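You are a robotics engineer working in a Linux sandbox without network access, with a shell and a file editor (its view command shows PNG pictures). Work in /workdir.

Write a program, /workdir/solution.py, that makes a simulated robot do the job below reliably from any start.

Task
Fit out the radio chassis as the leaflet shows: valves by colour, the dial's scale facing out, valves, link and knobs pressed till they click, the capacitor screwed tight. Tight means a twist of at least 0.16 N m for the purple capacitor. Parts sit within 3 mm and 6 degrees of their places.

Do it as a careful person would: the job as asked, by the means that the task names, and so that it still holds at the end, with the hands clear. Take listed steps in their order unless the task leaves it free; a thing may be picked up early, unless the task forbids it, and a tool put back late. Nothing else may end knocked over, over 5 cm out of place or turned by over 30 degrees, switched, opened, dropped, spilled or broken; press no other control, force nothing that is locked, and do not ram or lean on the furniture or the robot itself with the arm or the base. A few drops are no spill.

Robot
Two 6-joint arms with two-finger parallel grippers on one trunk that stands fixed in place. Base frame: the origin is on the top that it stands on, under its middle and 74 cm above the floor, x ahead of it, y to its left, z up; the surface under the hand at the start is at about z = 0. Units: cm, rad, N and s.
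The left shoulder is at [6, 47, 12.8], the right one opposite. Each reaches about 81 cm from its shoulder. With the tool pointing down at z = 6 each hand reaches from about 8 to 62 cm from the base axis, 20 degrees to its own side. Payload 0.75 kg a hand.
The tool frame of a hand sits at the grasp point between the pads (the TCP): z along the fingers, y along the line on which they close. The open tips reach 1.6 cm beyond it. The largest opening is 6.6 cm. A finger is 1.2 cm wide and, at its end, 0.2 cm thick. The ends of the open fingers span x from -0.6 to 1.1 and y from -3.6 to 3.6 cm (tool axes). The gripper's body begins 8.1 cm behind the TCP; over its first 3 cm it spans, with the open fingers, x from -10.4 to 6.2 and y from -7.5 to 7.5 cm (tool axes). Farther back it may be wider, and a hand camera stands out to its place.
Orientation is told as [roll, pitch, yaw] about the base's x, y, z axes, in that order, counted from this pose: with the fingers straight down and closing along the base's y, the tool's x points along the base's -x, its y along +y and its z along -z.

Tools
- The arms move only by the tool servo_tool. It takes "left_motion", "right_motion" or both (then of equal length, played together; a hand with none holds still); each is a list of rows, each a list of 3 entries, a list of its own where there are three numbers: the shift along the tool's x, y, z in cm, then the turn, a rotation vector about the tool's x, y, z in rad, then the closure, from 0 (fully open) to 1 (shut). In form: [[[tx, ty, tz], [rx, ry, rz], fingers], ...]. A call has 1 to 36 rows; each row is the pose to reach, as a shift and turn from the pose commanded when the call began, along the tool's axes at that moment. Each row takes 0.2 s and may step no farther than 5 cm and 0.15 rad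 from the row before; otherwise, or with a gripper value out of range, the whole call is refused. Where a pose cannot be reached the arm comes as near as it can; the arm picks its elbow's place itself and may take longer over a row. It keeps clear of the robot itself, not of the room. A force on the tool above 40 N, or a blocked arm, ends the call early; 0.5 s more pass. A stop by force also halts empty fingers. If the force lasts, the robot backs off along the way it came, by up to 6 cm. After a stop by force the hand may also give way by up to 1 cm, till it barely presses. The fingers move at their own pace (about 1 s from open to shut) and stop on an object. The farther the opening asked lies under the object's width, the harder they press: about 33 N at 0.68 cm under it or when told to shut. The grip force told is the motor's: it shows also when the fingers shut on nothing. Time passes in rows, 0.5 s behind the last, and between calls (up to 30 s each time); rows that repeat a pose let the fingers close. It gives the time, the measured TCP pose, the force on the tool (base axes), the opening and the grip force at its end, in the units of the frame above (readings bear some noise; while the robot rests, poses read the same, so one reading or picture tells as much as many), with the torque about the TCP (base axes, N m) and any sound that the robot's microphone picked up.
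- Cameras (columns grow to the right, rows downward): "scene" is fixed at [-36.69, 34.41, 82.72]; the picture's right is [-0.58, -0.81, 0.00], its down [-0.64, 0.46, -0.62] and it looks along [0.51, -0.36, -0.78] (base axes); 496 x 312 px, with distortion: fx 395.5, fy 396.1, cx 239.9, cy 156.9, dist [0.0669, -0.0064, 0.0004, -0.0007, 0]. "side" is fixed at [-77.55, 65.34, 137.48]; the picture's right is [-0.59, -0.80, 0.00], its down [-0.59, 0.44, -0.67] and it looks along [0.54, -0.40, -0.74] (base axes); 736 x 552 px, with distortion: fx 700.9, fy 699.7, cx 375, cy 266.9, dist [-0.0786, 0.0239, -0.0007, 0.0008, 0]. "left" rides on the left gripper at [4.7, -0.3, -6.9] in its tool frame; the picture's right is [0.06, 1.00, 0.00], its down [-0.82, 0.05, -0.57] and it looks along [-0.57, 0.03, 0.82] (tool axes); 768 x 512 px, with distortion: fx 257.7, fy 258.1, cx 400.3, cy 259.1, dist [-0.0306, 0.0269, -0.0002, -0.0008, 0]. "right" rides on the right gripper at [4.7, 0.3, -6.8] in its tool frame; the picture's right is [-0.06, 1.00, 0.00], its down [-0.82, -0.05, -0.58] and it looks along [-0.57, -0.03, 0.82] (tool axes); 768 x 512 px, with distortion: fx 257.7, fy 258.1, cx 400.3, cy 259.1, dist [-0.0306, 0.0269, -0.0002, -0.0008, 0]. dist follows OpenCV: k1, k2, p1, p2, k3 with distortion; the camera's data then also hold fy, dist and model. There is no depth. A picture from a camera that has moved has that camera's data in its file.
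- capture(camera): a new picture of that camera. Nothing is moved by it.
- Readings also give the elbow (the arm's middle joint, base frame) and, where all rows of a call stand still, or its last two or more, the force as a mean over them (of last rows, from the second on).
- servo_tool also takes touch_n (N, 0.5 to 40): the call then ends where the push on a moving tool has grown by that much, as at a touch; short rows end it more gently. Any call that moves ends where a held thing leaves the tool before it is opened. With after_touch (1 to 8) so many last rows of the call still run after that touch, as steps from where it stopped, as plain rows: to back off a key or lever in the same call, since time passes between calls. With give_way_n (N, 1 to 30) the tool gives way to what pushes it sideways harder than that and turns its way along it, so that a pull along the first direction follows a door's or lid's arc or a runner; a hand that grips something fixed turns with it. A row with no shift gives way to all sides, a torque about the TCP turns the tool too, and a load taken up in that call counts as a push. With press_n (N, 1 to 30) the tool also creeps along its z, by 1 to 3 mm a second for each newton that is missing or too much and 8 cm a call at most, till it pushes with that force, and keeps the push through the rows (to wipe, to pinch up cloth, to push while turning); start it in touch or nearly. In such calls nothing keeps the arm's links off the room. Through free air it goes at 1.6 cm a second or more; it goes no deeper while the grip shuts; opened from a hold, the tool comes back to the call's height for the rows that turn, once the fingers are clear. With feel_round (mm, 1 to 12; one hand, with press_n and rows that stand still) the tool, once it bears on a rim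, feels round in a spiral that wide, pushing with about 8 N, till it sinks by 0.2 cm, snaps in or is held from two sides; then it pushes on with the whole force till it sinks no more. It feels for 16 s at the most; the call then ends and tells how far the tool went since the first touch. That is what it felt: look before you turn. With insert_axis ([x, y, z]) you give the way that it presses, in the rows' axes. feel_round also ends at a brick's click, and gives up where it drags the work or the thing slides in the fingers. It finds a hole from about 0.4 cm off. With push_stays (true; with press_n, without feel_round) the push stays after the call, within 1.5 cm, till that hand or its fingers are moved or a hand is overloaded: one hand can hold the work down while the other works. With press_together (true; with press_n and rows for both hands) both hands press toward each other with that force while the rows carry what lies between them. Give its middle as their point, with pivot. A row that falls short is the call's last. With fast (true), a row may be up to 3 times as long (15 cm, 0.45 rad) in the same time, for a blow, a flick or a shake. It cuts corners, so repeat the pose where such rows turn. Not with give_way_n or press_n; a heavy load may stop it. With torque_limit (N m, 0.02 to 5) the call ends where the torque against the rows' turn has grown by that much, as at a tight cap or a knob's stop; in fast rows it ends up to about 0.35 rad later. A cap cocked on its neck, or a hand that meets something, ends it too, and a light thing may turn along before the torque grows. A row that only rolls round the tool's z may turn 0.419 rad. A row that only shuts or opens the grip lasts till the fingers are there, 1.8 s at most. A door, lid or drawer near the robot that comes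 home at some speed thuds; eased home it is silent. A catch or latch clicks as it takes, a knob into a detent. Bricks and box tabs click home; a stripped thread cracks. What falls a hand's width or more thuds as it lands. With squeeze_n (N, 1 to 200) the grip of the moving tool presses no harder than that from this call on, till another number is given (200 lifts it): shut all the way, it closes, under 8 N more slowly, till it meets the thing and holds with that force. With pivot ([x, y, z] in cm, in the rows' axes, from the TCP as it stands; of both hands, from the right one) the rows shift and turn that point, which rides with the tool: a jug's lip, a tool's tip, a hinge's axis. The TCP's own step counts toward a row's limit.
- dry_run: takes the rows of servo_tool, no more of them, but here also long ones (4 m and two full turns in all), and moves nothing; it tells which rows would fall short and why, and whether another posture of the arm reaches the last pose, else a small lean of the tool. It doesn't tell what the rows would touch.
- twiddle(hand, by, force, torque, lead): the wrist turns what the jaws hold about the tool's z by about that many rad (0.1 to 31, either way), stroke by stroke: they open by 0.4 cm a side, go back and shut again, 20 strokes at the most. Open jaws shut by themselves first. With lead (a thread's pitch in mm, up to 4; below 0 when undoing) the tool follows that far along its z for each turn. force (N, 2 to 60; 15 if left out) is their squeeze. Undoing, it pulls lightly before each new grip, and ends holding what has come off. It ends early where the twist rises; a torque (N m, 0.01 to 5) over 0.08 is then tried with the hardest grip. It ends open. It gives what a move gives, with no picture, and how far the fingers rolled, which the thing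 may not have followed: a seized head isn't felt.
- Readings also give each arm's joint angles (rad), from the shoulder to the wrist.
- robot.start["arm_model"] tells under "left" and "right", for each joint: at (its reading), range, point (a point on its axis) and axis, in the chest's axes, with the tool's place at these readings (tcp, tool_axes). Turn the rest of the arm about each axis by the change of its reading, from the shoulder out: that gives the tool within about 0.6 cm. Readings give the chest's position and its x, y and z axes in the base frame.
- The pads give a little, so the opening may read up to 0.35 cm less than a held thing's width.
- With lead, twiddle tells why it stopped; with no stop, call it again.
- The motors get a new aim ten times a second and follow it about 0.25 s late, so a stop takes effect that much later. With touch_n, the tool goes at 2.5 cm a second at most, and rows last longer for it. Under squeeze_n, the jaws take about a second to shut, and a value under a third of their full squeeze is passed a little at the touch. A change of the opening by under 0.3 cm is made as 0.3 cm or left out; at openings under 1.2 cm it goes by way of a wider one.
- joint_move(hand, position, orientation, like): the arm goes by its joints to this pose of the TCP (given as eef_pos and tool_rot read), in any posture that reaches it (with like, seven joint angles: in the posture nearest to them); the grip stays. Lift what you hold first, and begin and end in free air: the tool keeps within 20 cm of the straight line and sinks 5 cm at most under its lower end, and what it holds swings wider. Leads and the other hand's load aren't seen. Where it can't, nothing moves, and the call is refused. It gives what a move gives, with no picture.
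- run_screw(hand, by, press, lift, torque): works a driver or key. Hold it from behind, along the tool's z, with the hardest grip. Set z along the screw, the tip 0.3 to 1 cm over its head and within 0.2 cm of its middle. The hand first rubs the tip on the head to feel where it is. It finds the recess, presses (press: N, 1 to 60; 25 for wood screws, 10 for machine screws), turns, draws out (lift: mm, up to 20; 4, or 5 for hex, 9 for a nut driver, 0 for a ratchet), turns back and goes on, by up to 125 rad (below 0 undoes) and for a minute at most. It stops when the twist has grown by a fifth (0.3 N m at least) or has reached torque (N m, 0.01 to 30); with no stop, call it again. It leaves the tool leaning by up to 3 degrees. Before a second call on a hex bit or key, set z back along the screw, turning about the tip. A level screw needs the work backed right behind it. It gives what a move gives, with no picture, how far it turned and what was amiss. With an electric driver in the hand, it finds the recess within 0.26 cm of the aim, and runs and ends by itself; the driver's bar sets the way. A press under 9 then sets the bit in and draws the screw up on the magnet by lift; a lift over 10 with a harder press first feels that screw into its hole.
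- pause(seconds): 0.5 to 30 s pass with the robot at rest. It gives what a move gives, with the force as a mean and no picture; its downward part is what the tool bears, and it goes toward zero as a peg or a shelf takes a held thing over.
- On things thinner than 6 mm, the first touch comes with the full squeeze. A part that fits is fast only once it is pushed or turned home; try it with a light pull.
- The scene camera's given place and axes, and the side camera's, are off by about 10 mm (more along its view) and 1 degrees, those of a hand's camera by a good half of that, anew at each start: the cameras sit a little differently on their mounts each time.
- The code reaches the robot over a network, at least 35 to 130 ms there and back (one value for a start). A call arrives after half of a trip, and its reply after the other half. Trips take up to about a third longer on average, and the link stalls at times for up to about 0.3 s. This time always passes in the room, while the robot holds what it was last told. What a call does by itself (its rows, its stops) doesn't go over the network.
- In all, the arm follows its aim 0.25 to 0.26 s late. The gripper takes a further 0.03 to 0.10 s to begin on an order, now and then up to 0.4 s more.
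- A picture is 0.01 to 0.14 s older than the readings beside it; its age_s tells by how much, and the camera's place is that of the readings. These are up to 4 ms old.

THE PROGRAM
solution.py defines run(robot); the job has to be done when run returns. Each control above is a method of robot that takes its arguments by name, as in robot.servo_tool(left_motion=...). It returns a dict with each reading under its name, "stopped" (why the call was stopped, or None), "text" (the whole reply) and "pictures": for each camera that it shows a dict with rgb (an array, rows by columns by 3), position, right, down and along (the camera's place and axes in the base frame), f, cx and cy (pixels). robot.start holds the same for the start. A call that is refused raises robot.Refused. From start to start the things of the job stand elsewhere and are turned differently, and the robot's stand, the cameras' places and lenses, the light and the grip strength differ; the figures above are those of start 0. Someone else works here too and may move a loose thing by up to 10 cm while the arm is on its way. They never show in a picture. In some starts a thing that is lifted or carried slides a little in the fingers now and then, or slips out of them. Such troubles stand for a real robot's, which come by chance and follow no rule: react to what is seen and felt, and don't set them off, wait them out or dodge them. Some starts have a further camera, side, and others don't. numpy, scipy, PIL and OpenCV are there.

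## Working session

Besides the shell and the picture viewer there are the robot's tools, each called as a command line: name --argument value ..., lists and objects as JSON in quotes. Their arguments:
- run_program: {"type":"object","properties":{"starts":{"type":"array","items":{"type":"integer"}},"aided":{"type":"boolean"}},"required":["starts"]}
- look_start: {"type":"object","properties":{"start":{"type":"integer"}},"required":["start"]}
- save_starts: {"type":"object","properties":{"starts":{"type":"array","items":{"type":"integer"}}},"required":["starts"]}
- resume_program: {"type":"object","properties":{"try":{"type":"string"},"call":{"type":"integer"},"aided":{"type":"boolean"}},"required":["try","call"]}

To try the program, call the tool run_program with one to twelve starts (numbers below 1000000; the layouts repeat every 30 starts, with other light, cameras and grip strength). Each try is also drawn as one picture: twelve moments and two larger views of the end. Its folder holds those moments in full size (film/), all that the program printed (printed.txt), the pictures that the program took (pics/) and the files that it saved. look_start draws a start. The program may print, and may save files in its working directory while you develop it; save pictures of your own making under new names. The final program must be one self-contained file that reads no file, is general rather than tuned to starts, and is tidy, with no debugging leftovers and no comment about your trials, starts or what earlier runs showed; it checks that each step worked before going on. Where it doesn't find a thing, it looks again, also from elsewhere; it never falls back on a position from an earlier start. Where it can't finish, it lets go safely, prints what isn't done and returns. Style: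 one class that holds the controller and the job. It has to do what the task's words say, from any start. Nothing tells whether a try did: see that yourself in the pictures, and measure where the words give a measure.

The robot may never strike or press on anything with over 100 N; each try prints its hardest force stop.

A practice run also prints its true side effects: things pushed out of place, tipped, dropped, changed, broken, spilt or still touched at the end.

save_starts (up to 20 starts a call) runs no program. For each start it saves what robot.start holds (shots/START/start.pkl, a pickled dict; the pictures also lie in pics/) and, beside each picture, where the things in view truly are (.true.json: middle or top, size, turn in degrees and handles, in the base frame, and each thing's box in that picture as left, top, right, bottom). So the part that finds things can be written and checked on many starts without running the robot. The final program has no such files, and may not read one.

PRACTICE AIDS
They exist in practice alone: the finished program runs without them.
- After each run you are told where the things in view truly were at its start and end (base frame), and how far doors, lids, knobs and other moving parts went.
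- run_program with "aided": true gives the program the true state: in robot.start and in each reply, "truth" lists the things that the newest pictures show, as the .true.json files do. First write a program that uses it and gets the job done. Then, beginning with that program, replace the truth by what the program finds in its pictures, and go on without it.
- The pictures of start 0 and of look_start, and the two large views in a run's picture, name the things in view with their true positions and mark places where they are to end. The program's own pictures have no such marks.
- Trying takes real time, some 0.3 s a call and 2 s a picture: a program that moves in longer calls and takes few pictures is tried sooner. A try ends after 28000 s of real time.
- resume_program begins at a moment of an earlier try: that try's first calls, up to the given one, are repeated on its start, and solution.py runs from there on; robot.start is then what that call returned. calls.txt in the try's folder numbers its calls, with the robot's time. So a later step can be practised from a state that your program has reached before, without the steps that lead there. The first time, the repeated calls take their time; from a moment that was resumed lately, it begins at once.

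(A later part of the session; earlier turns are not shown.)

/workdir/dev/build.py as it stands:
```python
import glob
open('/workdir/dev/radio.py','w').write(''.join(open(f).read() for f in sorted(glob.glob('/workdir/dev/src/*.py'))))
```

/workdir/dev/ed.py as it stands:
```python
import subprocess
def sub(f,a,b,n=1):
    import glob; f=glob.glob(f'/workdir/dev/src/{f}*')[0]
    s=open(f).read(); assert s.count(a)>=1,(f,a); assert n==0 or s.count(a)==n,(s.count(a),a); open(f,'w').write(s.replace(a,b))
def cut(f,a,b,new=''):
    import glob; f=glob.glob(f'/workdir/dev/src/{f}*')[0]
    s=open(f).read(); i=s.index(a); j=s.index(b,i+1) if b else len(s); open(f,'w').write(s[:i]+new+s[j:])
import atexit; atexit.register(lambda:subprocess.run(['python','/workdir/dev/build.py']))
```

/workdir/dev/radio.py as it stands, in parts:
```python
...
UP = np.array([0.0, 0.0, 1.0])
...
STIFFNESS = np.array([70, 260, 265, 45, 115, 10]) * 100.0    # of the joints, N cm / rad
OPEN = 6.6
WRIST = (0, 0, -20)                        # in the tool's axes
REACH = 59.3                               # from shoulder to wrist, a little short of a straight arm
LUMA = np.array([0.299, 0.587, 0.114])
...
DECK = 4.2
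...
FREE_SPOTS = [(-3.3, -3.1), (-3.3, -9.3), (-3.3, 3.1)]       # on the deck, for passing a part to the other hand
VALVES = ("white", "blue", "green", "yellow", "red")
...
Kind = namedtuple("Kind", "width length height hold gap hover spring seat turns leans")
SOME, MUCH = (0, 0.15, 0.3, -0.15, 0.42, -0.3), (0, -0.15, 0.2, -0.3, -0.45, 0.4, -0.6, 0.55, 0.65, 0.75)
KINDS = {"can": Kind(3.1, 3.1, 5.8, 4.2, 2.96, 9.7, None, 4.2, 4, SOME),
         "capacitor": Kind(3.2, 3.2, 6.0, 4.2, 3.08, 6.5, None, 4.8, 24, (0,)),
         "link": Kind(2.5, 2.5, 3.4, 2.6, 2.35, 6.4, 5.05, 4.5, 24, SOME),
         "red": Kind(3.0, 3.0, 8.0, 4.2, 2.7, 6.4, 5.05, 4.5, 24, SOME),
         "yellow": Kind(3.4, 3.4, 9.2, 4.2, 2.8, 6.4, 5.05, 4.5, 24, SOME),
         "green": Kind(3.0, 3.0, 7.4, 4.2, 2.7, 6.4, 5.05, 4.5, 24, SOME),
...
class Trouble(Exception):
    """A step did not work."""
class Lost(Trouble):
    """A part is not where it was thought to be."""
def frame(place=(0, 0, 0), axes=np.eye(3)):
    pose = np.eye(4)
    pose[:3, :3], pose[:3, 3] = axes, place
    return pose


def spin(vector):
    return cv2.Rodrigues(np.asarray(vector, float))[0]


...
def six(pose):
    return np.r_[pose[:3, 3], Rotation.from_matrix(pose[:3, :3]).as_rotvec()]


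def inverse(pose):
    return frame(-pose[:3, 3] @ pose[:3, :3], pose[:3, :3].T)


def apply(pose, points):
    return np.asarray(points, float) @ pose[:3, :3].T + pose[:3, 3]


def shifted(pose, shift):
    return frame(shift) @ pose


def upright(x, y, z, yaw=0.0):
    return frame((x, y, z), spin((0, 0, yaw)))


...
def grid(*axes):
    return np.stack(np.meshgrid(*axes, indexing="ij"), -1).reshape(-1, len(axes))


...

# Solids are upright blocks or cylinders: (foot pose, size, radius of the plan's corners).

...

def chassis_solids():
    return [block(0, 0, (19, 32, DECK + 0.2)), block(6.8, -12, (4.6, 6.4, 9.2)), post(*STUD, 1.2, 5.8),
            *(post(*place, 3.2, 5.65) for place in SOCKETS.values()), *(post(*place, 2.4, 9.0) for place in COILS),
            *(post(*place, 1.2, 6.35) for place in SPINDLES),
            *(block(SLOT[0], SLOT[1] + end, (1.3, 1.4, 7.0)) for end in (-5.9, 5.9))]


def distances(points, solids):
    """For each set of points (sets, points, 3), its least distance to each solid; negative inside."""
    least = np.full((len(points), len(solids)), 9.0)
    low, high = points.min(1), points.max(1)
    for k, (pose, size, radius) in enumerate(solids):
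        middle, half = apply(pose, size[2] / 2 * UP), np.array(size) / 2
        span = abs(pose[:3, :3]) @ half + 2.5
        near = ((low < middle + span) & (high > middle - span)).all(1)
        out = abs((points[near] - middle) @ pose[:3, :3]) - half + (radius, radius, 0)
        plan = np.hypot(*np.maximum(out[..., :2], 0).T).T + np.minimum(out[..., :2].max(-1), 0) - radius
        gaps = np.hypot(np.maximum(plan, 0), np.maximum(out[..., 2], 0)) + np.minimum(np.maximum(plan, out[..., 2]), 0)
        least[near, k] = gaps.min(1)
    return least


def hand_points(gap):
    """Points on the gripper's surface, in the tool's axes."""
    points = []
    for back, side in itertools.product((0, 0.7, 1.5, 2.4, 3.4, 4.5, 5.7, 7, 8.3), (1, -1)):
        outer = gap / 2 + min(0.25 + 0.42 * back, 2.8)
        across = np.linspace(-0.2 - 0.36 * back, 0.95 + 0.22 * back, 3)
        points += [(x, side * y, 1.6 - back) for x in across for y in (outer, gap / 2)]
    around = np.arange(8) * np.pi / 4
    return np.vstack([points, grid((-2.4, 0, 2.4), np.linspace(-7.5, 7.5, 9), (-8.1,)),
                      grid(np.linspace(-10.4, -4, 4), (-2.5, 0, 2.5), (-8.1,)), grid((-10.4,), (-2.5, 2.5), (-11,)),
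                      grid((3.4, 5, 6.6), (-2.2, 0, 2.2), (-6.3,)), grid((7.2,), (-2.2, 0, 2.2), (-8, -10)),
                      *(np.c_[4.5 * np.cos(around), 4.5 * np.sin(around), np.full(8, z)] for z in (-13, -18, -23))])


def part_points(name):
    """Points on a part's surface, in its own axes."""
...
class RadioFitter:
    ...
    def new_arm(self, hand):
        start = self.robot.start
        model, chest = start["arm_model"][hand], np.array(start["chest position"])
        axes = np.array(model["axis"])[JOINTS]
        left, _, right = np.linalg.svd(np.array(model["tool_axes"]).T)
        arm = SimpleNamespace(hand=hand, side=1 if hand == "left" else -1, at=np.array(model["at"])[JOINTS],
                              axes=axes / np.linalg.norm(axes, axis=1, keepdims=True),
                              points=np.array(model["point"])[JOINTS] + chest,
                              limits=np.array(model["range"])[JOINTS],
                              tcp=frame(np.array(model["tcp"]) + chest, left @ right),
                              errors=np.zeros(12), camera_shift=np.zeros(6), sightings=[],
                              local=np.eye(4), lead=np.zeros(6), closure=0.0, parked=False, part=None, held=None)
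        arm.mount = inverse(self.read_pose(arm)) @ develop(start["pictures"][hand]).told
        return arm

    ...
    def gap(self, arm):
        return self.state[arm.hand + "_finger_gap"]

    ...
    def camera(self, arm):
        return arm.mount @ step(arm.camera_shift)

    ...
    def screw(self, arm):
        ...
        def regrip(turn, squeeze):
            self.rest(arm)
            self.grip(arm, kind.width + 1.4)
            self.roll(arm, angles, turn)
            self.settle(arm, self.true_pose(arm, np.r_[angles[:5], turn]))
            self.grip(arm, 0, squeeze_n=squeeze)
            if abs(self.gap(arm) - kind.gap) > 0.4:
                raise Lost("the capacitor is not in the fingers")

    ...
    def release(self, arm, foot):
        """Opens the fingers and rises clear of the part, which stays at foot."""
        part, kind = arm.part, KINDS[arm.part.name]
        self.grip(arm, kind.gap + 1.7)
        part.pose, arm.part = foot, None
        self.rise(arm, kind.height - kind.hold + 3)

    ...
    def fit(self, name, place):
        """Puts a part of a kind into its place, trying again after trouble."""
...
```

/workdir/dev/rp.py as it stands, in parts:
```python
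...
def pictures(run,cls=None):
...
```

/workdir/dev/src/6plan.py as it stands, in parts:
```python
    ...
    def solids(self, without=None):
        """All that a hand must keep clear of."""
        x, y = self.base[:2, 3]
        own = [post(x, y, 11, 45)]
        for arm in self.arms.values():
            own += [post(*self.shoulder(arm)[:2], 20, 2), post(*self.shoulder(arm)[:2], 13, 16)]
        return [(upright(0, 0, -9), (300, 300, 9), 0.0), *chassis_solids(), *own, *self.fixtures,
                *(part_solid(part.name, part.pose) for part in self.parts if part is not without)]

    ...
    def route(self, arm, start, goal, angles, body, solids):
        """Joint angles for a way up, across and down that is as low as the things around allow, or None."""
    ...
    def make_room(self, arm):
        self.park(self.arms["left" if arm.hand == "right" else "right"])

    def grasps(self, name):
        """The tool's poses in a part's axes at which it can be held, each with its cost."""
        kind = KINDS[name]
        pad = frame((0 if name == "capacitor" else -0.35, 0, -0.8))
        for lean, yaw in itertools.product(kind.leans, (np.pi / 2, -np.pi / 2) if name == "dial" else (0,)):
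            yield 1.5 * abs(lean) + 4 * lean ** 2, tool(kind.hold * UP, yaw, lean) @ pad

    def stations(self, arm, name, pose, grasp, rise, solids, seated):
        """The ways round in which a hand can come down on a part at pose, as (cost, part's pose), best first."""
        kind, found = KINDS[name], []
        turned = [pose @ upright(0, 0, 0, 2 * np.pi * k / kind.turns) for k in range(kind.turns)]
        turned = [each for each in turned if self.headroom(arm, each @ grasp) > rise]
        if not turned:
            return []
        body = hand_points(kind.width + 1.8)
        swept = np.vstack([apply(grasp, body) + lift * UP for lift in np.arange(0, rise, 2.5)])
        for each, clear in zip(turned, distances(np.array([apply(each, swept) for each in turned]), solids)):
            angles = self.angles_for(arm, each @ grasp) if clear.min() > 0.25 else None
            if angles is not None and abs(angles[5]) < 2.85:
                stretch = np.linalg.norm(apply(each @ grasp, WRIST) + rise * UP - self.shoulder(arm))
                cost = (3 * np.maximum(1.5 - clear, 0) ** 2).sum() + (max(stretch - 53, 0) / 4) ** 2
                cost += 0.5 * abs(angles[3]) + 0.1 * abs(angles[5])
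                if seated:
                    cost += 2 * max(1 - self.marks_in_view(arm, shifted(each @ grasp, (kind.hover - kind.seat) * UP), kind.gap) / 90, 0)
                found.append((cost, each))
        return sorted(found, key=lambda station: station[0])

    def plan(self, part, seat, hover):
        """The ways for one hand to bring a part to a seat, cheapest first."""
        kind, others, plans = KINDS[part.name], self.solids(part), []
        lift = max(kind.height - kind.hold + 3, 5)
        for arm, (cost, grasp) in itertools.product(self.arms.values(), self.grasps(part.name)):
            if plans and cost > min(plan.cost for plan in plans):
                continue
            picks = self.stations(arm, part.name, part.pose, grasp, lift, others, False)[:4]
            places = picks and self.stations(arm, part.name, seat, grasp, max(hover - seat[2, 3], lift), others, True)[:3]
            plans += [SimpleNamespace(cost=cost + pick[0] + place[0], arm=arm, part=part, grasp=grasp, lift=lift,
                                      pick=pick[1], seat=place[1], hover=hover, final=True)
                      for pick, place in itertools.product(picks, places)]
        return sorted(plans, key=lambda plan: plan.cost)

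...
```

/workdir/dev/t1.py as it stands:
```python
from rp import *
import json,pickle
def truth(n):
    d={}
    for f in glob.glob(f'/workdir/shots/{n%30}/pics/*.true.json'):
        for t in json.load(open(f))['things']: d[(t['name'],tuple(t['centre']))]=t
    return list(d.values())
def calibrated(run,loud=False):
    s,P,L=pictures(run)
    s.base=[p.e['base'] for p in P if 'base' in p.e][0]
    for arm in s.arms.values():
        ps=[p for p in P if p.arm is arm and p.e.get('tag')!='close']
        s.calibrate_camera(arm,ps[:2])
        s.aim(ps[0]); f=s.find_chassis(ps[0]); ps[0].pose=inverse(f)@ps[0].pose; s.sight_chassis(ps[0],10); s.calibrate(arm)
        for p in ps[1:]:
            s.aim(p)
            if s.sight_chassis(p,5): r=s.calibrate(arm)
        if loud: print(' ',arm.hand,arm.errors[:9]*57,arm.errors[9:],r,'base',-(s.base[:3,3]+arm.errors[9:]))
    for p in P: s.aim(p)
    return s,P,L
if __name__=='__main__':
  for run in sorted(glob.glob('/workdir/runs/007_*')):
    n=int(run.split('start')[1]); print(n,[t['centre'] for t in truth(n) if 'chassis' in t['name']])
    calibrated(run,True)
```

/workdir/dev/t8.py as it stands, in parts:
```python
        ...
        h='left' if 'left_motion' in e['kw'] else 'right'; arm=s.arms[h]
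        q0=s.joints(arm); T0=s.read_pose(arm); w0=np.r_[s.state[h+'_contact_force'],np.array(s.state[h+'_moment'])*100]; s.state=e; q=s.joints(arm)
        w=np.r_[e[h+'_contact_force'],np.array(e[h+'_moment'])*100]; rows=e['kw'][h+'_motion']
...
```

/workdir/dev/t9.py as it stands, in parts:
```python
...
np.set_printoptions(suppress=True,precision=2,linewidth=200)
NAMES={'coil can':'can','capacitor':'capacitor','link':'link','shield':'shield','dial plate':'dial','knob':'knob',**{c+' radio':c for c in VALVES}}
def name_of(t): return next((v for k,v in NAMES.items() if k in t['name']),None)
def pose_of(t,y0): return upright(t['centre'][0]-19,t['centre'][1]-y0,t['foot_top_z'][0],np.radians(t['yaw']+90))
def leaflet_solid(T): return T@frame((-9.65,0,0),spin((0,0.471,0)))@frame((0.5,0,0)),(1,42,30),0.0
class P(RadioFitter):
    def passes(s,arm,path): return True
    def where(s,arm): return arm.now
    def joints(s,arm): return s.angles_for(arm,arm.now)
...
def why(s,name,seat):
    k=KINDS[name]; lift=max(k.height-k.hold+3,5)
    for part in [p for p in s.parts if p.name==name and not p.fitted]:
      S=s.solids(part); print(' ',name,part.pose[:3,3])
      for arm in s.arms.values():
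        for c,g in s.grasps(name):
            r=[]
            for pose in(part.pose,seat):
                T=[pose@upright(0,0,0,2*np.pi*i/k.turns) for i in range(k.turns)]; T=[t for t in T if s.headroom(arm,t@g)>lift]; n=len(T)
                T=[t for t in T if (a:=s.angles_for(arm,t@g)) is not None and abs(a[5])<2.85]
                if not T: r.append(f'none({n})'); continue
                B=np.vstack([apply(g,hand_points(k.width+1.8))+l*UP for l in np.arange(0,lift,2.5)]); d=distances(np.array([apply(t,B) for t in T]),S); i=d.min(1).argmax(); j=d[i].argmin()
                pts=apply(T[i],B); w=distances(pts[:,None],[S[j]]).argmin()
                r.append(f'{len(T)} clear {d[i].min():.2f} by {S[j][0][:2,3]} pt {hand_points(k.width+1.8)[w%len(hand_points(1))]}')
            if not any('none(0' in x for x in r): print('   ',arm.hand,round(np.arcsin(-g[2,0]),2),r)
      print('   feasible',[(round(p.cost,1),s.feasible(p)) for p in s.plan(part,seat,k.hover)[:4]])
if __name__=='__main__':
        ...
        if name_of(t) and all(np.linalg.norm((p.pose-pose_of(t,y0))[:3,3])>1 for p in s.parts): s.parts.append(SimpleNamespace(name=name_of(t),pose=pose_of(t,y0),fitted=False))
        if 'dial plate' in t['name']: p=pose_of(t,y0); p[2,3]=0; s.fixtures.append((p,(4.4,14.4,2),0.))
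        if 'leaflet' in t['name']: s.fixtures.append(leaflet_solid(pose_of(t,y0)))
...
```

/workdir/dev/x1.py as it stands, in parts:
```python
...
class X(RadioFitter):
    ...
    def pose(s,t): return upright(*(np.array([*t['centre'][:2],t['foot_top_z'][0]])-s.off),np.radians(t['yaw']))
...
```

View /workdir/v/a.png

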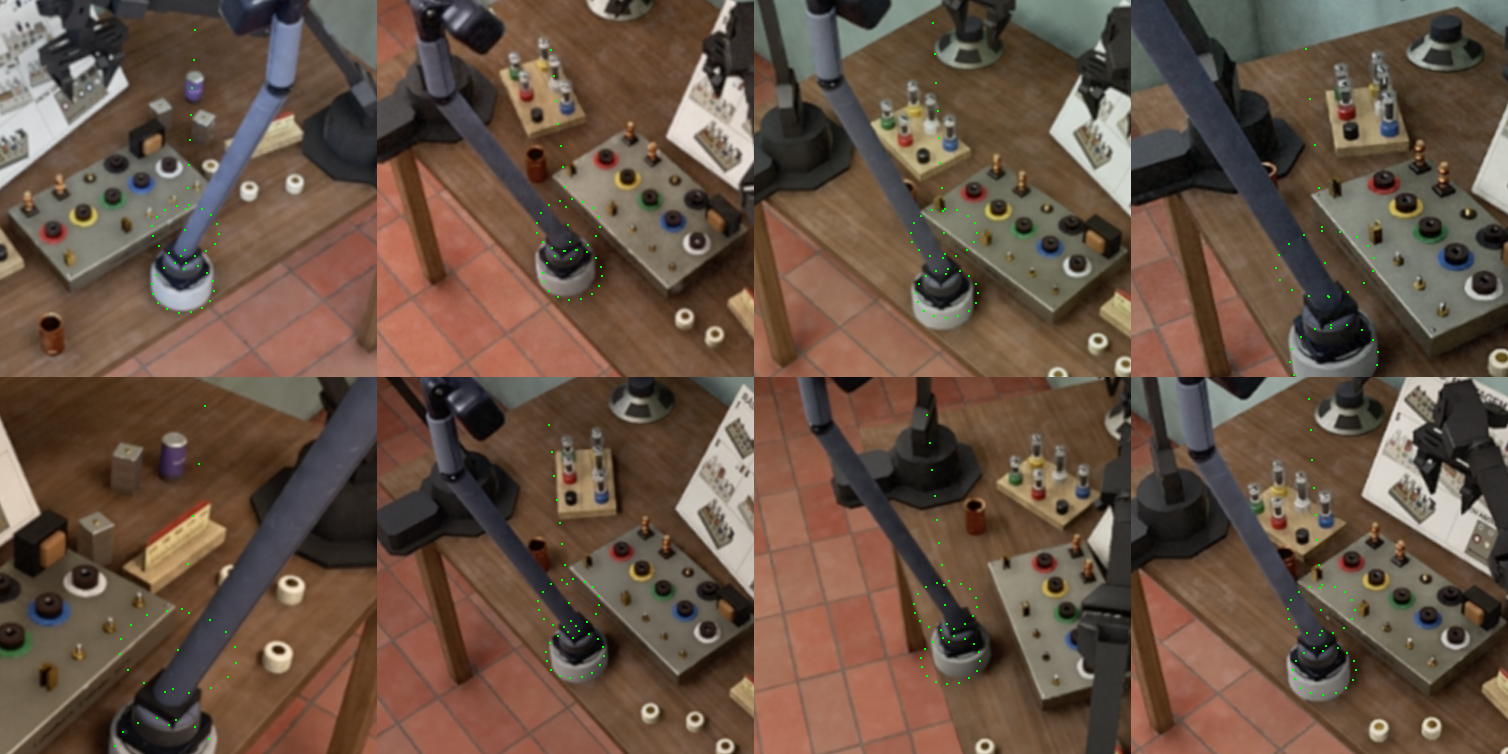

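```bash
cd /workdir/dev; python - <<'E'
from ed import *
cut('4','# Solids are','def chassis_solids','''# A block with its foot at pose; its upright edges are rounded by radius, and all edges by bevel.
Solid = namedtuple("Solid", "pose size radius bevel", defaults=(0.0, 0.0))


def block(x, y, size):
    return Solid(upright(x, y, 0), size)


def post(x, y, width, height):
    return Solid(upright(x, y, 0), (width, width, height), width / 2)


def part_solid(name, pose):
    kind = KINDS[name]
    return Solid(pose, (kind.width, kind.length, kind.height), kind.width / 2 * (kind.turns > 4), 1.45 * (name in VALVES))


''')
sub('4','for k, (pose, size, radius) in','for k, (pose, size, radius, bevel) in')
sub('4','''half + (radius, radius, 0)
        plan = np.hypot(*np.maximum(out[..., :2], 0).T).T + np.minimum(out[..., :2].max(-1), 0) - radius
''','''half + (radius, radius, bevel)
        plan = np.hypot(*np.maximum(out[..., :2], 0).T).T + np.minimum(out[..., :2].max(-1), 0) - radius + bevel
''')
sub('4','least[near, k] = gaps.min(1)','least[near, k] = gaps.min(1) - bevel')
sub('4','grid((3.4, 5, 6.6), (-2.2, 0, 2.2), (-6.3,)), grid((7.2,), (-2.2, 0, 2.2), (-8, -10)),','*(grid((x,), (-2.1, 0, 2.1), (z,)) for x, z in ((4.7, -6.9), (6.4, -5.7), (7.7, -7.6))),')
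sub('6','own = [post(x, y, 11, 45)]','own = [post(x, y, 10.6, 6.5), post(x, y, 7.6, 13), Solid(frame((x, y, 10), spin((0, -0.35, 0))), (5, 5, 50), 2.5)]')
sub('6','(upright(0, 0, -9), (300, 300, 9), 0.0)','Solid(upright(0, 0, -9), (300, 300, 9))')
sub('6','kind.width + 1.8','kind.width + PLAY')
sub('6','.width + 1.8','.width + PLAY')
sub('9','width + 1.8','width + PLAY',0)
sub('9','kind.gap + 1.7','kind.width + PLAY')
sub('9','kind.width + 1.4','kind.width + PLAY')
sub('1','OPEN = 6.6\n','OPEN = 6.6\nPLAY = 1.4                                 # how much wider than a part the fingers open for it\n')
sub('1','(0, 0.15, 0.3, -0.15, 0.42, -0.3), (0, -0.15, 0.2, -0.3, -0.45, 0.4, -0.6, 0.55, 0.65, 0.75)','(0, 0.15, -0.15, 0.28, -0.28, 0.38, 0.46, -0.42), (0, -0.15, 0.2, -0.3, 0.4, -0.45, 0.55, -0.6, 0.65, 0.75)')
sub('6','np.maximum(1.5 - clear, 0)','np.maximum(1.5 - clear[1:], 0)')
sub('6','yield 1.5 * abs(lean) + 4 * lean ** 2,','yield abs(lean) * (6 if lean < 0 and name != "knob" else 1.5) + 4 * lean ** 2,')
cut('6','    def plan(',None,'''    def plans(self, part, seat, hover):
        """The ways for one hand to bring a part to a seat, cheapest first."""
        kind, others, plans = KINDS[part.name], self.solids(part), []
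        lift = max(kind.height - kind.hold + 3, 5)
        for arm, (cost, grasp) in itertools.product(self.arms.values(), self.grasps(part.name)):
            if plans and cost > min(plan.cost for plan in plans) + 3:
                continue
            picks = self.stations(arm, part.name, part.pose, grasp, lift, others, False)
            places = picks and self.stations(arm, part.name, seat, grasp, max(hover - seat[2, 3], lift), others, True)
            plans += [SimpleNamespace(cost=cost + pick.cost + place.cost, arm=arm, part=part, grasp=grasp, lift=lift,
                                      pick=pick, place=place, hover=hover, final=True)
                      for pick, place in itertools.product(picks, places)]
        return sorted(plans, key=lambda plan: plan.cost)

    def feasible(self, plan):
        """Tries a plan's whole way in thought, and marks the end of it that fails."""
        arm, part, grasp, seat = plan.arm, plan.part, plan.grasp, plan.place.pose
        if plan.pick.failures > 2 or plan.place.failures > 2:
            return False
        self.make_room(arm)
        above = shifted(plan.pick.pose @ grasp, plan.lift * UP)
        hand = hand_points(KINDS[part.name].width + PLAY)
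        there = self.route(arm, self.where(arm), above, self.joints(arm), hand, self.solids())
        if there is None or not self.passes(arm, there + [plan.pick.angles]):
            plan.pick.failures += 3
            return False
        laden = np.vstack([hand, apply(inverse(grasp), part_points(part.name))])
        over = shifted(seat @ grasp, (plan.hover - seat[2, 3]) * UP)
        back = self.route(arm, above, over, there[-1], laden, self.solids(part))
        plan.pick.failures += 1
        plan.place.failures += 1
        return back is not None and self.passes(arm, there + back + [plan.place.angles])

    def choose(self, name, seat):
        """The best plan for a loose part of a kind: straight to the seat, or to the deck for the other hand."""
        kind = KINDS[name]
        parts = [part for part in self.parts if part.name == name and not part.fitted]
        if not parts:
            raise Lost(f"no {name} is in sight")
        plans = [plan for part in parts for plan in self.plans(part, seat, kind.hover)]
        if name in ("can", "capacitor") and all(plan.cost > 3 for plan in plans):
            for part, place in itertools.product(parts, FREE_SPOTS):
                spot = upright(*place, DECK)
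                if all(np.linalg.norm((other.pose - spot)[:2, 3]) > 5 for other in self.parts):
                    onward = self.plans(SimpleNamespace(name=name, pose=spot), seat, kind.hover)
                    for plan in onward and self.plans(part, spot, DECK + 2.8):
                        plan.cost, plan.final = plan.cost + onward[0].cost + 1.5, False
                        plans.append(plan)
        for plan in sorted(plans, key=lambda plan: plan.cost):
            if self.feasible(plan):
                plan.pick, plan.seat = plan.pick.pose, plan.place.pose
                return plan
        raise Trouble(f"no hand can bring the {name} to its place")

''')
sub('6','''                found.append((cost, each))
        return sorted(found, key=lambda station: station[0])''','''                found.append(SimpleNamespace(cost=cost, pose=each, angles=angles, failures=0))
        return found''')
sub('6',' can come down on a part at pose, as (cost, part\'s pose), best first.',' can come down on a part at pose, each with its cost.')
E
sed -i 's/s.fixtures.append((p,(4.4,14.4,2),0.))/s.fixtures.append(Solid(p,(4.4,14.4,2)))/; s/^def leaflet_solid(T): return \(.*\),0.0$/def leaflet_solid(T): return Solid(\1)/; s/k.width+1.8/k.width+PLAY/g; s/s.plan(part/s.plans(part/' t9.py
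(python t9.py $(seq 0 2 29) > /tmp/a.txt &  python t9.py $(seq 1 2 29) > /tmp/b.txt; wait); cat /tmp/a.txt /tmp/b.txt | sort -n | cut -c1-420 | head -4;  cat /tmp/a.txt /tmp/b.txt | sort -n | tr '|' '\n' | awk '/s can/{n=$1} /FAIL/{print n,$0}' | tr '\n' ';'; for k in whi dia; do cat /tmp/a.txt /tmp/b.txt | sort -n | tr '|' '\n' | grep $k | tr '\n' ';'; echo; done
```

```text
0 10s can>R -0.00 22/0 c2.8 | canL -0.00 0/-90 c0.8 | canR 0.38 84/90 c2.8 | capR -0.00 35/60 c0.5 | linL 0.15 41/-75 c4.0 | whiL 0.46 86/-60 c7.5 | bluL 0.28 -79/-75 c1.1 | greL 0.28 -49/-60 c1.0 | yelL -0.00 -34/-90 c0.3 | redL -0.00 -49/-90 c0.1 | shiL -0.00 -102/-120 c1.1 | diaR 0.20 79/90 c1.5 | knoR -0.00 84/-120 c2.0 | knoR -0.30 100/-135 c3.1 | knoR 0.20 112/45 c3.1
1 10s can>R -0.00 24/0 c2.8 | canL -0.00 0/-90 c0.8 | canR 0.38 91/90 c2.8 | capR -0.00 -3/60 c0.6 | linL 0.15 27/-75 c4.0 | whiL 0.38 102/-60 c7.2 | bluL 0.28 -33/-75 c1.1 | greL 0.15 -63/-45 c1.0 | yelL -0.00 -18/-90 c0.3 | redL -0.00 -33/-90 c0.1 | shiL -0.00 -79/-120 c1.1 | diaR 0.20 81/90 c1.5 | knoR -0.00 79/-120 c2.0 | knoR -0.30 117/-135 c3.1 | knoR 0.20 82/45 c2.4
2 10s can>R -0.00 7/0 c2.9 | canL -0.00 0/-90 c0.8 | canR 0.38 110/90 c2.8 | capR -0.00 26/60 c0.5 | linL -0.15 -143/90 c4.2 | whiL 0.38 112/-60 c6.8 | bluL 0.28 -23/-75 c1.1 | greL 0.15 -53/-45 c1.0 | yelL -0.00 -23/-90 c0.3 | redL -0.00 -38/-90 c0.1 | shiL -0.00 -79/-120 c1.1 | diaR 0.20 90/90 c1.5 | knoR -0.00 97/-120 c2.0 | knoR -0.30 80/-135 c3.1 | knoR 0.20 71/45 c2.4
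3 12s can>R -0.00 79/0 c2.5 | canL -0.00 0/-90 c0.8 | can>R -0.00 113/0 c2.5 | canL -0.00 0/-90 c0.8 | cap>R -0.00 -1/105 c1.6 | capL -0.00 -60/-60 c0.0 | linL 0.15 24/-75 c3.1 | whiL 0.28 99/-30 c2.6 | bluL -0.00 -21/-75 c0.0 | greL -0.00 114/45 c1.0 | yelL -0.00 9/45 c0.3 | redL -0.00 -6/-90 c0.1 | shiL -0.00 -95/-120 c0.8 | diaR 0.55 77/90 c4.6 | knoR 0.20 93/60 c2.6 | knoR -0.30 136/-135 c3.2 | knoR 0.20 115/45 c
 whiL 0.46 86/-60 c7.5 ; whiL 0.38 102/-60 c7.2 ; whiL 0.38 112/-60 c6.8 ; whiL 0.28 99/-30 c2.6 ; whiL -0.42 -78/120 c7.6 ; whiL 0.38 86/-60 c7.3 ; whiL -0.42 -61/120 c7.3 ; whiL -0.42 -87/120 c7.5 ; whiL -0.42 -81/120 c7.7 ; whiL -0.42 -91/120 c7.5 ; whiL -0.42 -86/120 c7.4 ; whiL 0.38 121/-60 c7.2 ; whiL 0.38 108/-60 c7.1 ; whiL 0.46 102/-60 c7.4 ; whiL -0.42 -80/120 c7.2 ; whiL -0.15 -54/150 c2.6 ; whiL 0.46 108/-60 c7.6 ; whiL -0.42 -75/120 c7.4 ; whiL -0.42 -80/120 c7.5 ; whiL -0.42 -86/120 c7.5 ; whiL 0.38 106/-60 c7.3 ; whiL 0.38 104/-60 c7.0 ; whiL 0.38 109/-60 c7.2 ; whiL 0.28 107/-30 c2.4 ; whiL 0.46 103/-60 c7.6 ; whiL -0.42 -91/120 c7.4 ; whiL 0.46 111/-60 c7.5 ; whiL -0.42 -70/120 c7.6 ; whiL 0.38 108/-60 c7.0 ; whiL -0.15 -66/150 c2.7 ;
 diaR 0.20 79/90 c1.5 ; diaR 0.20 81/90 c1.5 ; diaR 0.20 90/90 c1.5 ; diaR 0.55 77/90 c4.6 ; diaR 0.20 86/90 c1.4 ; diaR 0.20 92/90 c1.5 ; diaR 0.20 96/90 c1.5 ; diaR 0.20 81/90 c1.4 ; diaR 0.20 79/90 c1.4 ; diaR 0.20 71/90 c1.4 ; diaR 0.20 97/90 c1.5 ; diaR 0.20 75/90 c1.4 ; diaR 0.20 94/90 c1.4 ; diaR 0.20 100/90 c1.5 ; diaR 0.20 98/90 c1.5 ; diaR 0.55 72/90 c4.6 ; diaR 0.20 100/90 c1.5 ; diaR 0.20 78/90 c1.4 ; diaR 0.20 96/90 c1.5 ; diaR 0.20 71/90 c1.4 ; diaR 0.20 111/90 c1.6 ; diaR 0.20 114/90 c1.6 ; diaR 0.20 84/90 c1.5 ; diaL 0.65 -84/-90 c3.6 ; diaR 0.20 118/90 c1.6 ; diaR 0.20 105/90 c1.6 ; diaR 0.20 117/90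 c1.6 ; diaR 0.20 124/90 c1.6 ; diaR 0.20 101/90 c1.5 ; diaR 0.55 75/90 c4.6 ;
```

```bash
cd /workdir/dev; df -h /workdir | tail -1; du -sh ../runs; cat > aid.py <<'E'
"""development harness: logs everything; the truth can stand in for perception"""
import sys,time,traceback; sys.path.insert(0,'/workdir/dev')
from radio import *; import radio; from rec import say; import pickle
NAMES={'coil can':'can','capacitor':'capacitor','link':'link','shield':'shield','dial plate':'dial','knob':'knob',**{c+' radio':c for c in VALVES}}
def name_of(t): return next((v for k,v in NAMES.items() if k in t['name']),None)
def pose_of(t,y0): return upright(t['centre'][0]-19,t['centre'][1]-y0,t['foot_top_z'][0],np.radians(t['yaw']+90))
def yaw_of(T): return np.arctan2(-T[0,1],T[1,1])
def wrap(a,p): return (a+p/2)%p-p/2
class Log(RadioFitter):
    def __init__(s,robot):
        s.n=0; s.truth=robot.start.get('truth',[]); s.shot=None; s.t=0; super().__init__(robot)
    @property
    def y0(s): return round(-s.base[1,3]/5)*5
    def call(s,name,**k):
        rep=super().call(name,**k); s.n+=1; s.t=rep.get('time',s.t)
        if name=='capture': s.truth=rep.get('truth',[]); s.shot=rep['pictures'][k['camera']]
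        elif name!='dry_run':
            if rep.get('stopped'): say('   STOP',s.n,rep['stopped'][:150])
            if rep.get('heard'): say('   HEARD',s.n,rep['heard'])
        return rep
    def snap(s,arm):
        p=super().snap(arm); p.truth=s.truth; p.n=s.n; p.shot=s.shot; return p
    def keep(s,p,tag,**k):
        d=dict(tag=tag,n=p.n,shot={**p.shot,'rgb':cv2.imencode('.png',p.shot['rgb'][...,::-1])[1]},pose=p.pose,cam=s.camera(p.arm),gap=p.gap,hand=p.arm.hand,truth=p.truth,y0=s.y0,base=s.base,
               parts=[(q.name,q.pose,q.fitted) for q in s.parts],local=p.arm.local,held=p.arm.held if p.arm.part else None,holding=p.arm.part and p.arm.part.name,fixtures=[tuple(f) for f in s.fixtures],**k)
        with open('data.pkl','ab') as f: pickle.dump(d,f)
    def true(s,name,at,truth=None):
        c=[t for t in (s.truth if truth is None else truth) if name_of(t)==name]
        return min(c,key=lambda t:np.linalg.norm((pose_of(t,s.y0)-at)[:3,3])) if c else None
    def survey(s,arm,*a,**k):
        P=super().survey(arm,*a,**k)
        for p in P: s.keep(p,'survey')
        return P
    def choose(s,name,seat):
        t=time.process_time(); p=super().choose(name,seat)
        say(f"PLAN {name} {'' if p.final else 'relay '}{p.arm.hand} lean {np.arcsin(-p.grasp[2,0]):.2f} yaw {np.degrees(yaw_of(p.pick@p.grasp)):.0f}/{np.degrees(yaw_of(p.seat@p.grasp)):.0f} cost {p.cost:.1f} from",p.pick[:3,3],f'call {s.n} t {s.t:.0f} cpu {time.process_time()-t:.1f}/{time.process_time():.0f}'); return p
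    def refer(s,p):
        g=p.pose; ok=super().refer(p); T=s.where(p.arm)
        say('   refer',ok and (p.fit.hits,round(p.fit.share,2)),'shift',(p.pose@inverse(g)@T-T)[:3,3],'rot',six(p.pose@inverse(g))[3:]*57); return ok
    def seat(s,arm,foot,spring):
        ok=super().seat(arm,foot,spring); say('   seat',ok,(s.where(arm)@arm.held-foot)[:3,3],'force',s.state[arm.hand+'_contact_force']); return ok
    def press(s,arm,foot,force):
        r=super().press(arm,foot,force); say('      press',force,(s.where(arm)@arm.held-foot)[:3,3],s.state[arm.hand+'_contact_force']); return r
    def screw(s,arm):
        s.twists=[]; super().screw(arm); say('   twists',s.twists[-22:])
    def command(s,arm,aims,**o):
        r=super().command(arm,aims,**o)
        if hasattr(s,'twists'): s.twists.append(r[arm.hand+'_moment'][2])
        return r
    def let_go(s,plan):
        say('TROUBLE',s.n,repr(sys.exc_info()[1]),'gap',s.gap(plan.arm)); super().let_go(plan)
    def work(s):
        try: super().work()
        except Exception: say(traceback.format_exc()); raise
        say('END t',s.t,'calls',s.n,'cpu',time.process_time(),'fitted',sum(p.fitted for p in s.parts))
class Aided(Log):
    def take_stock(s,pictures):
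        T=[t for p in pictures[::-1] for t in p.truth]; names={name_of(t) for t in T}
        s.parts=[p for p in s.parts if p.fitted or p.name not in names]
        for t in T:
            if name_of(t) and all(np.linalg.norm((p.pose-pose_of(t,s.y0))[:2,3])>1.5 or p.name!=name_of(t) for p in s.parts):
                s.parts.append(SimpleNamespace(name=name_of(t),pose=pose_of(t,s.y0),fitted=False))
                if t['tilt']>10: say('LYING',t); s.parts.pop()
        if not s.fixtures:
            p=next(p.pose for p in s.parts if p.name=='dial'); s.fixtures.append(Solid(shifted(p,-p[2,3]*UP),(4.4,14.4,2)))
            t=next((t for t in T if 'leaflet' in t['name']),None)
            if t: s.fixtures.append(Solid(pose_of(t,s.y0)@frame((-9.65,0,0),spin((0,0.471,0)))@frame((0.5,0,0)),(1,42,30)))
            else: say('no leaflet'); s.fixtures.append(Solid(upright(24,0,0)@frame((-9.65,0,0),spin((0,0.471,0)))@frame((0.5,0,0)),(1,46,30)))
    def like(s,t,pose):
        q=pose_of(t,s.y0); k=KINDS[name_of(t)]
        return upright(*q[:3,3],yaw_of(pose)+(wrap(yaw_of(q)-yaw_of(pose),2*np.pi/k.turns) if k.turns<=4 else 0))
    def sight_part(s,arm,part,pose,low=False):
        p=s.snap(arm); t=s.true(part.name,pose); s.keep(p,'low' if low else 'close',name=part.name,guess=pose)
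        if t is None or np.linalg.norm((pose_of(t,s.y0)-pose)[:3,3])>1: say('   MOVED',part.name,low,pose[:3,3],t and pose_of(t,s.y0)[:3,3]); raise Lost('moved')
        return s.like(t,pose)
    def sight_held(s,p):
        arm=p.arm; T=s.where(arm); now=T@arm.held; t=s.true(arm.part.name,now); over=hasattr(p,'fit')
        s.keep(p,'over' if over else 'held',name=arm.part.name,guess=now)
        if t is None: say('   held: not in view'); return
        q=pose_of(t,s.y0); say('   held','over' if over else 'lifted','true-est in tool',(q-now)[:3,3]@T[:3,:3],'tilt',t['tilt'],'gap',s.gap(arm),'true',q[:3,3])
        if over: arm.held=inverse(T)@shifted(now,(q-now)[:3,3])
    def is_home(s,arm,part):
        p=s.snap(arm); s.refer(p); t=s.true(part.name,part.pose); s.keep(p,'home',name=part.name,guess=part.pose)
        if t is None: say('   home: not in view'); return True
        d=(pose_of(t,s.y0)-part.pose)[:3,3]; say('   HOME',part.name,d,'yaw',t['yaw'],'tilt',t['tilt']); part.pose=s.like(t,part.pose)
        return abs(d).max()<0.35 and t['tilt']<6
    def look_around(s,name,plan,count):
        say('LOOK',name,count,repr(sys.exc_info()[1])); a=s.arms['right' if name in('can','capacitor','dial','knob') else 'left']
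        s.take_stock(([plan.arm.picture] if plan else [])+s.survey(a))
E
cat > ../solution.py <<'E'
import sys; sys.path.insert(0,'/workdir/dev')
from aid import *
def run(robot): Aided(robot).work()
E
python -c "import aid"
```

```text
/dev/vda        252G  2.9G   79G   4% /
988M	../runs
```

run_program --starts '[2,3]' --aided true

```text
start 2: the program ran to its end; ended at 816 s after 586 calls; force stops 0; side effects: none; picture: runs/014_start2/film.png
truly, at the start (base frame, cm): copper valve shield middle [10.2, 20.5, 3.3], turned -109.0 degrees; square coil can middle [29.6, -20.3, 2.9], turned -70.0 degrees; square coil can middle [25.7, -28.1, 2.9], turned -83.0 degrees; tuning dial plate middle [19.1, -27.0, 3.4], turned -90.0 degrees; red radio valve middle [21.4, 33.3, 4.8], turned -98.0 degrees; yellow radio valve middle [28.5, 38.5, 5.4], turned -98.0 degrees; green radio valve middle [22.4, 39.4, 4.5], turned -98.0 degrees; blue radio valve middle [26.7, 26.2, 5.2], turned -98.0 degrees; white radio valve middle [27.6, 32.4, 5.8], turned -98.0 degrees; voltage link middle [20.5, 27.2, 2.5], turned -98.0 degrees; purple capacitor middle [24.1, -37.5, 3.0], turned -94.0 degrees; radio knob middle [2.2, -23.8, 1.0], turned -113.0 degrees; radio knob middle [11.2, -30.0, 1.0], turned -55.0 degrees; radio knob middle [11.7, -23.9, 1.0], turned -94.0 degrees; radio leaflet middle [48.9, -5.8, 13.3], turned -104.0 degrees; radio chassis middle [19.0, 0.0, 4.6], turned -90.0 degrees
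truly, at the end (base frame, cm): copper valve shield middle [19.4, 0.0, 7.7], turned -150.0 degrees; square coil can middle [25.8, 6.6, 7.1], turned -90.0 degrees; square coil can middle [25.8, 13.0, 7.1], turned -180.0 degrees; tuning dial plate middle [12.4, 8.1, 8.2], turned -90.0 degrees; red radio valve middle [19.4, 12.5, 8.5], turned -150.0 degrees; yellow radio valve middle [19.4, 6.2, 9.0], turned 149.0 degrees; green radio valve middle [19.4, 0.0, 8.2], turned -91.0 degrees; blue radio valve middle [19.4, -6.2, 8.9], turned -151.0 degrees; white radio valve middle [19.4, -12.4, 9.5], turned 105.0 degrees; voltage link middle [25.8, -5.4, 6.1], turned 149.0 degrees; purple capacitor middle [25.8, 0.4, 7.4], turned -58.0 degrees; radio knob middle [2.2, -23.8, 1.0], turned -113.0 degrees; radio knob middle [11.2, -30.0, 1.0], turned -55.0 degrees; radio knob middle [11.7, -23.9, 1.0], turned -94.0 degrees; valve block middle [24.5, 32.8, 1.0], turned -98.0 degrees; dial block middle [19.1, -27.0, 1.0], turned -90.0 degrees
Stopped: no dial is in sight. Not fitted: dial, knob, knob, knob.

start 3: the program ran to its end; ended at 1286 s after 737 calls; force stops 0; side effects: none; picture: runs/014_start3/film.png
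truly, at the start (base frame, cm): copper valve shield middle [4.9, 31.6, 3.3], turned -80.0 degrees; square coil can middle [27.4, -10.4, 2.9], turned -67.0 degrees; square coil can middle [26.1, -18.3, 2.9], turned -101.0 degrees; tuning dial plate middle [16.1, -22.6, 3.4], turned -103.0 degrees; red radio valve middle [25.0, 44.7, 4.8], turned -111.0 degrees; yellow radio valve middle [33.0, 48.3, 5.4], turned -111.0 degrees; green radio valve middle [27.2, 50.5, 4.5], turned -111.0 degrees; blue radio valve middle [28.5, 36.7, 5.2], turned -111.0 degrees; white radio valve middle [30.7, 42.5, 5.8], turned -111.0 degrees; voltage link middle [22.7, 39.0, 2.5], turned -111.0 degrees; purple capacitor middle [37.4, -26.7, 3.0], turned -61.0 degrees; radio knob middle [7.6, -14.4, 1.0], turned -102.0 degrees; radio knob middle [15.9, -11.1, 1.0], turned -80.0 degrees; radio knob middle [8.8, -27.7, 1.0], turned -104.0 degrees; radio leaflet middle [45.8, 0.1, 13.3], turned -79.0 degrees; radio chassis middle [19.0, 10.0, 4.6], turned -90.0 degrees
truly, at the end (base frame, cm): copper valve shield middle [4.9, 31.6, 3.3], turned -80.0 degrees; square coil can middle [25.7, 16.7, 7.1], turned 90.0 degrees; square coil can middle [25.7, 23.1, 7.1], turned 90.0 degrees; tuning dial plate middle [16.1, -22.6, 3.4], turned -103.0 degrees; red radio valve middle [25.0, 44.7, 4.8], turned -111.0 degrees; yellow radio valve middle [33.0, 48.3, 5.4], turned -111.0 degrees; green radio valve middle [27.2, 50.5, 4.5], turned -111.0 degrees; blue radio valve middle [28.5, 36.7, 5.2], turned -111.0 degrees; white radio valve middle [30.7, 42.5, 5.8], turned -111.0 degrees; voltage link middle [22.7, 39.0, 2.5], turned -111.0 degrees; purple capacitor middle [16.0, 0.4, 7.2],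 turned 52.0 degrees; radio knob middle [7.6, -14.4, 1.0], turned -102.0 degrees; radio knob middle [15.9, -11.1, 1.0], turned -80.0 degrees; radio knob middle [8.8, -27.7, 1.0], turned -104.0 degrees; valve block middle [27.8, 43.6, 1.0], turned -111.0 degrees; dial block middle [16.1, -22.6, 1.0], turned -103.0 degrees
Stopped: moved. Not fitted: capacitor, link, white, blue, green, yellow, red, shield, dial, knob, knob, knob.
```

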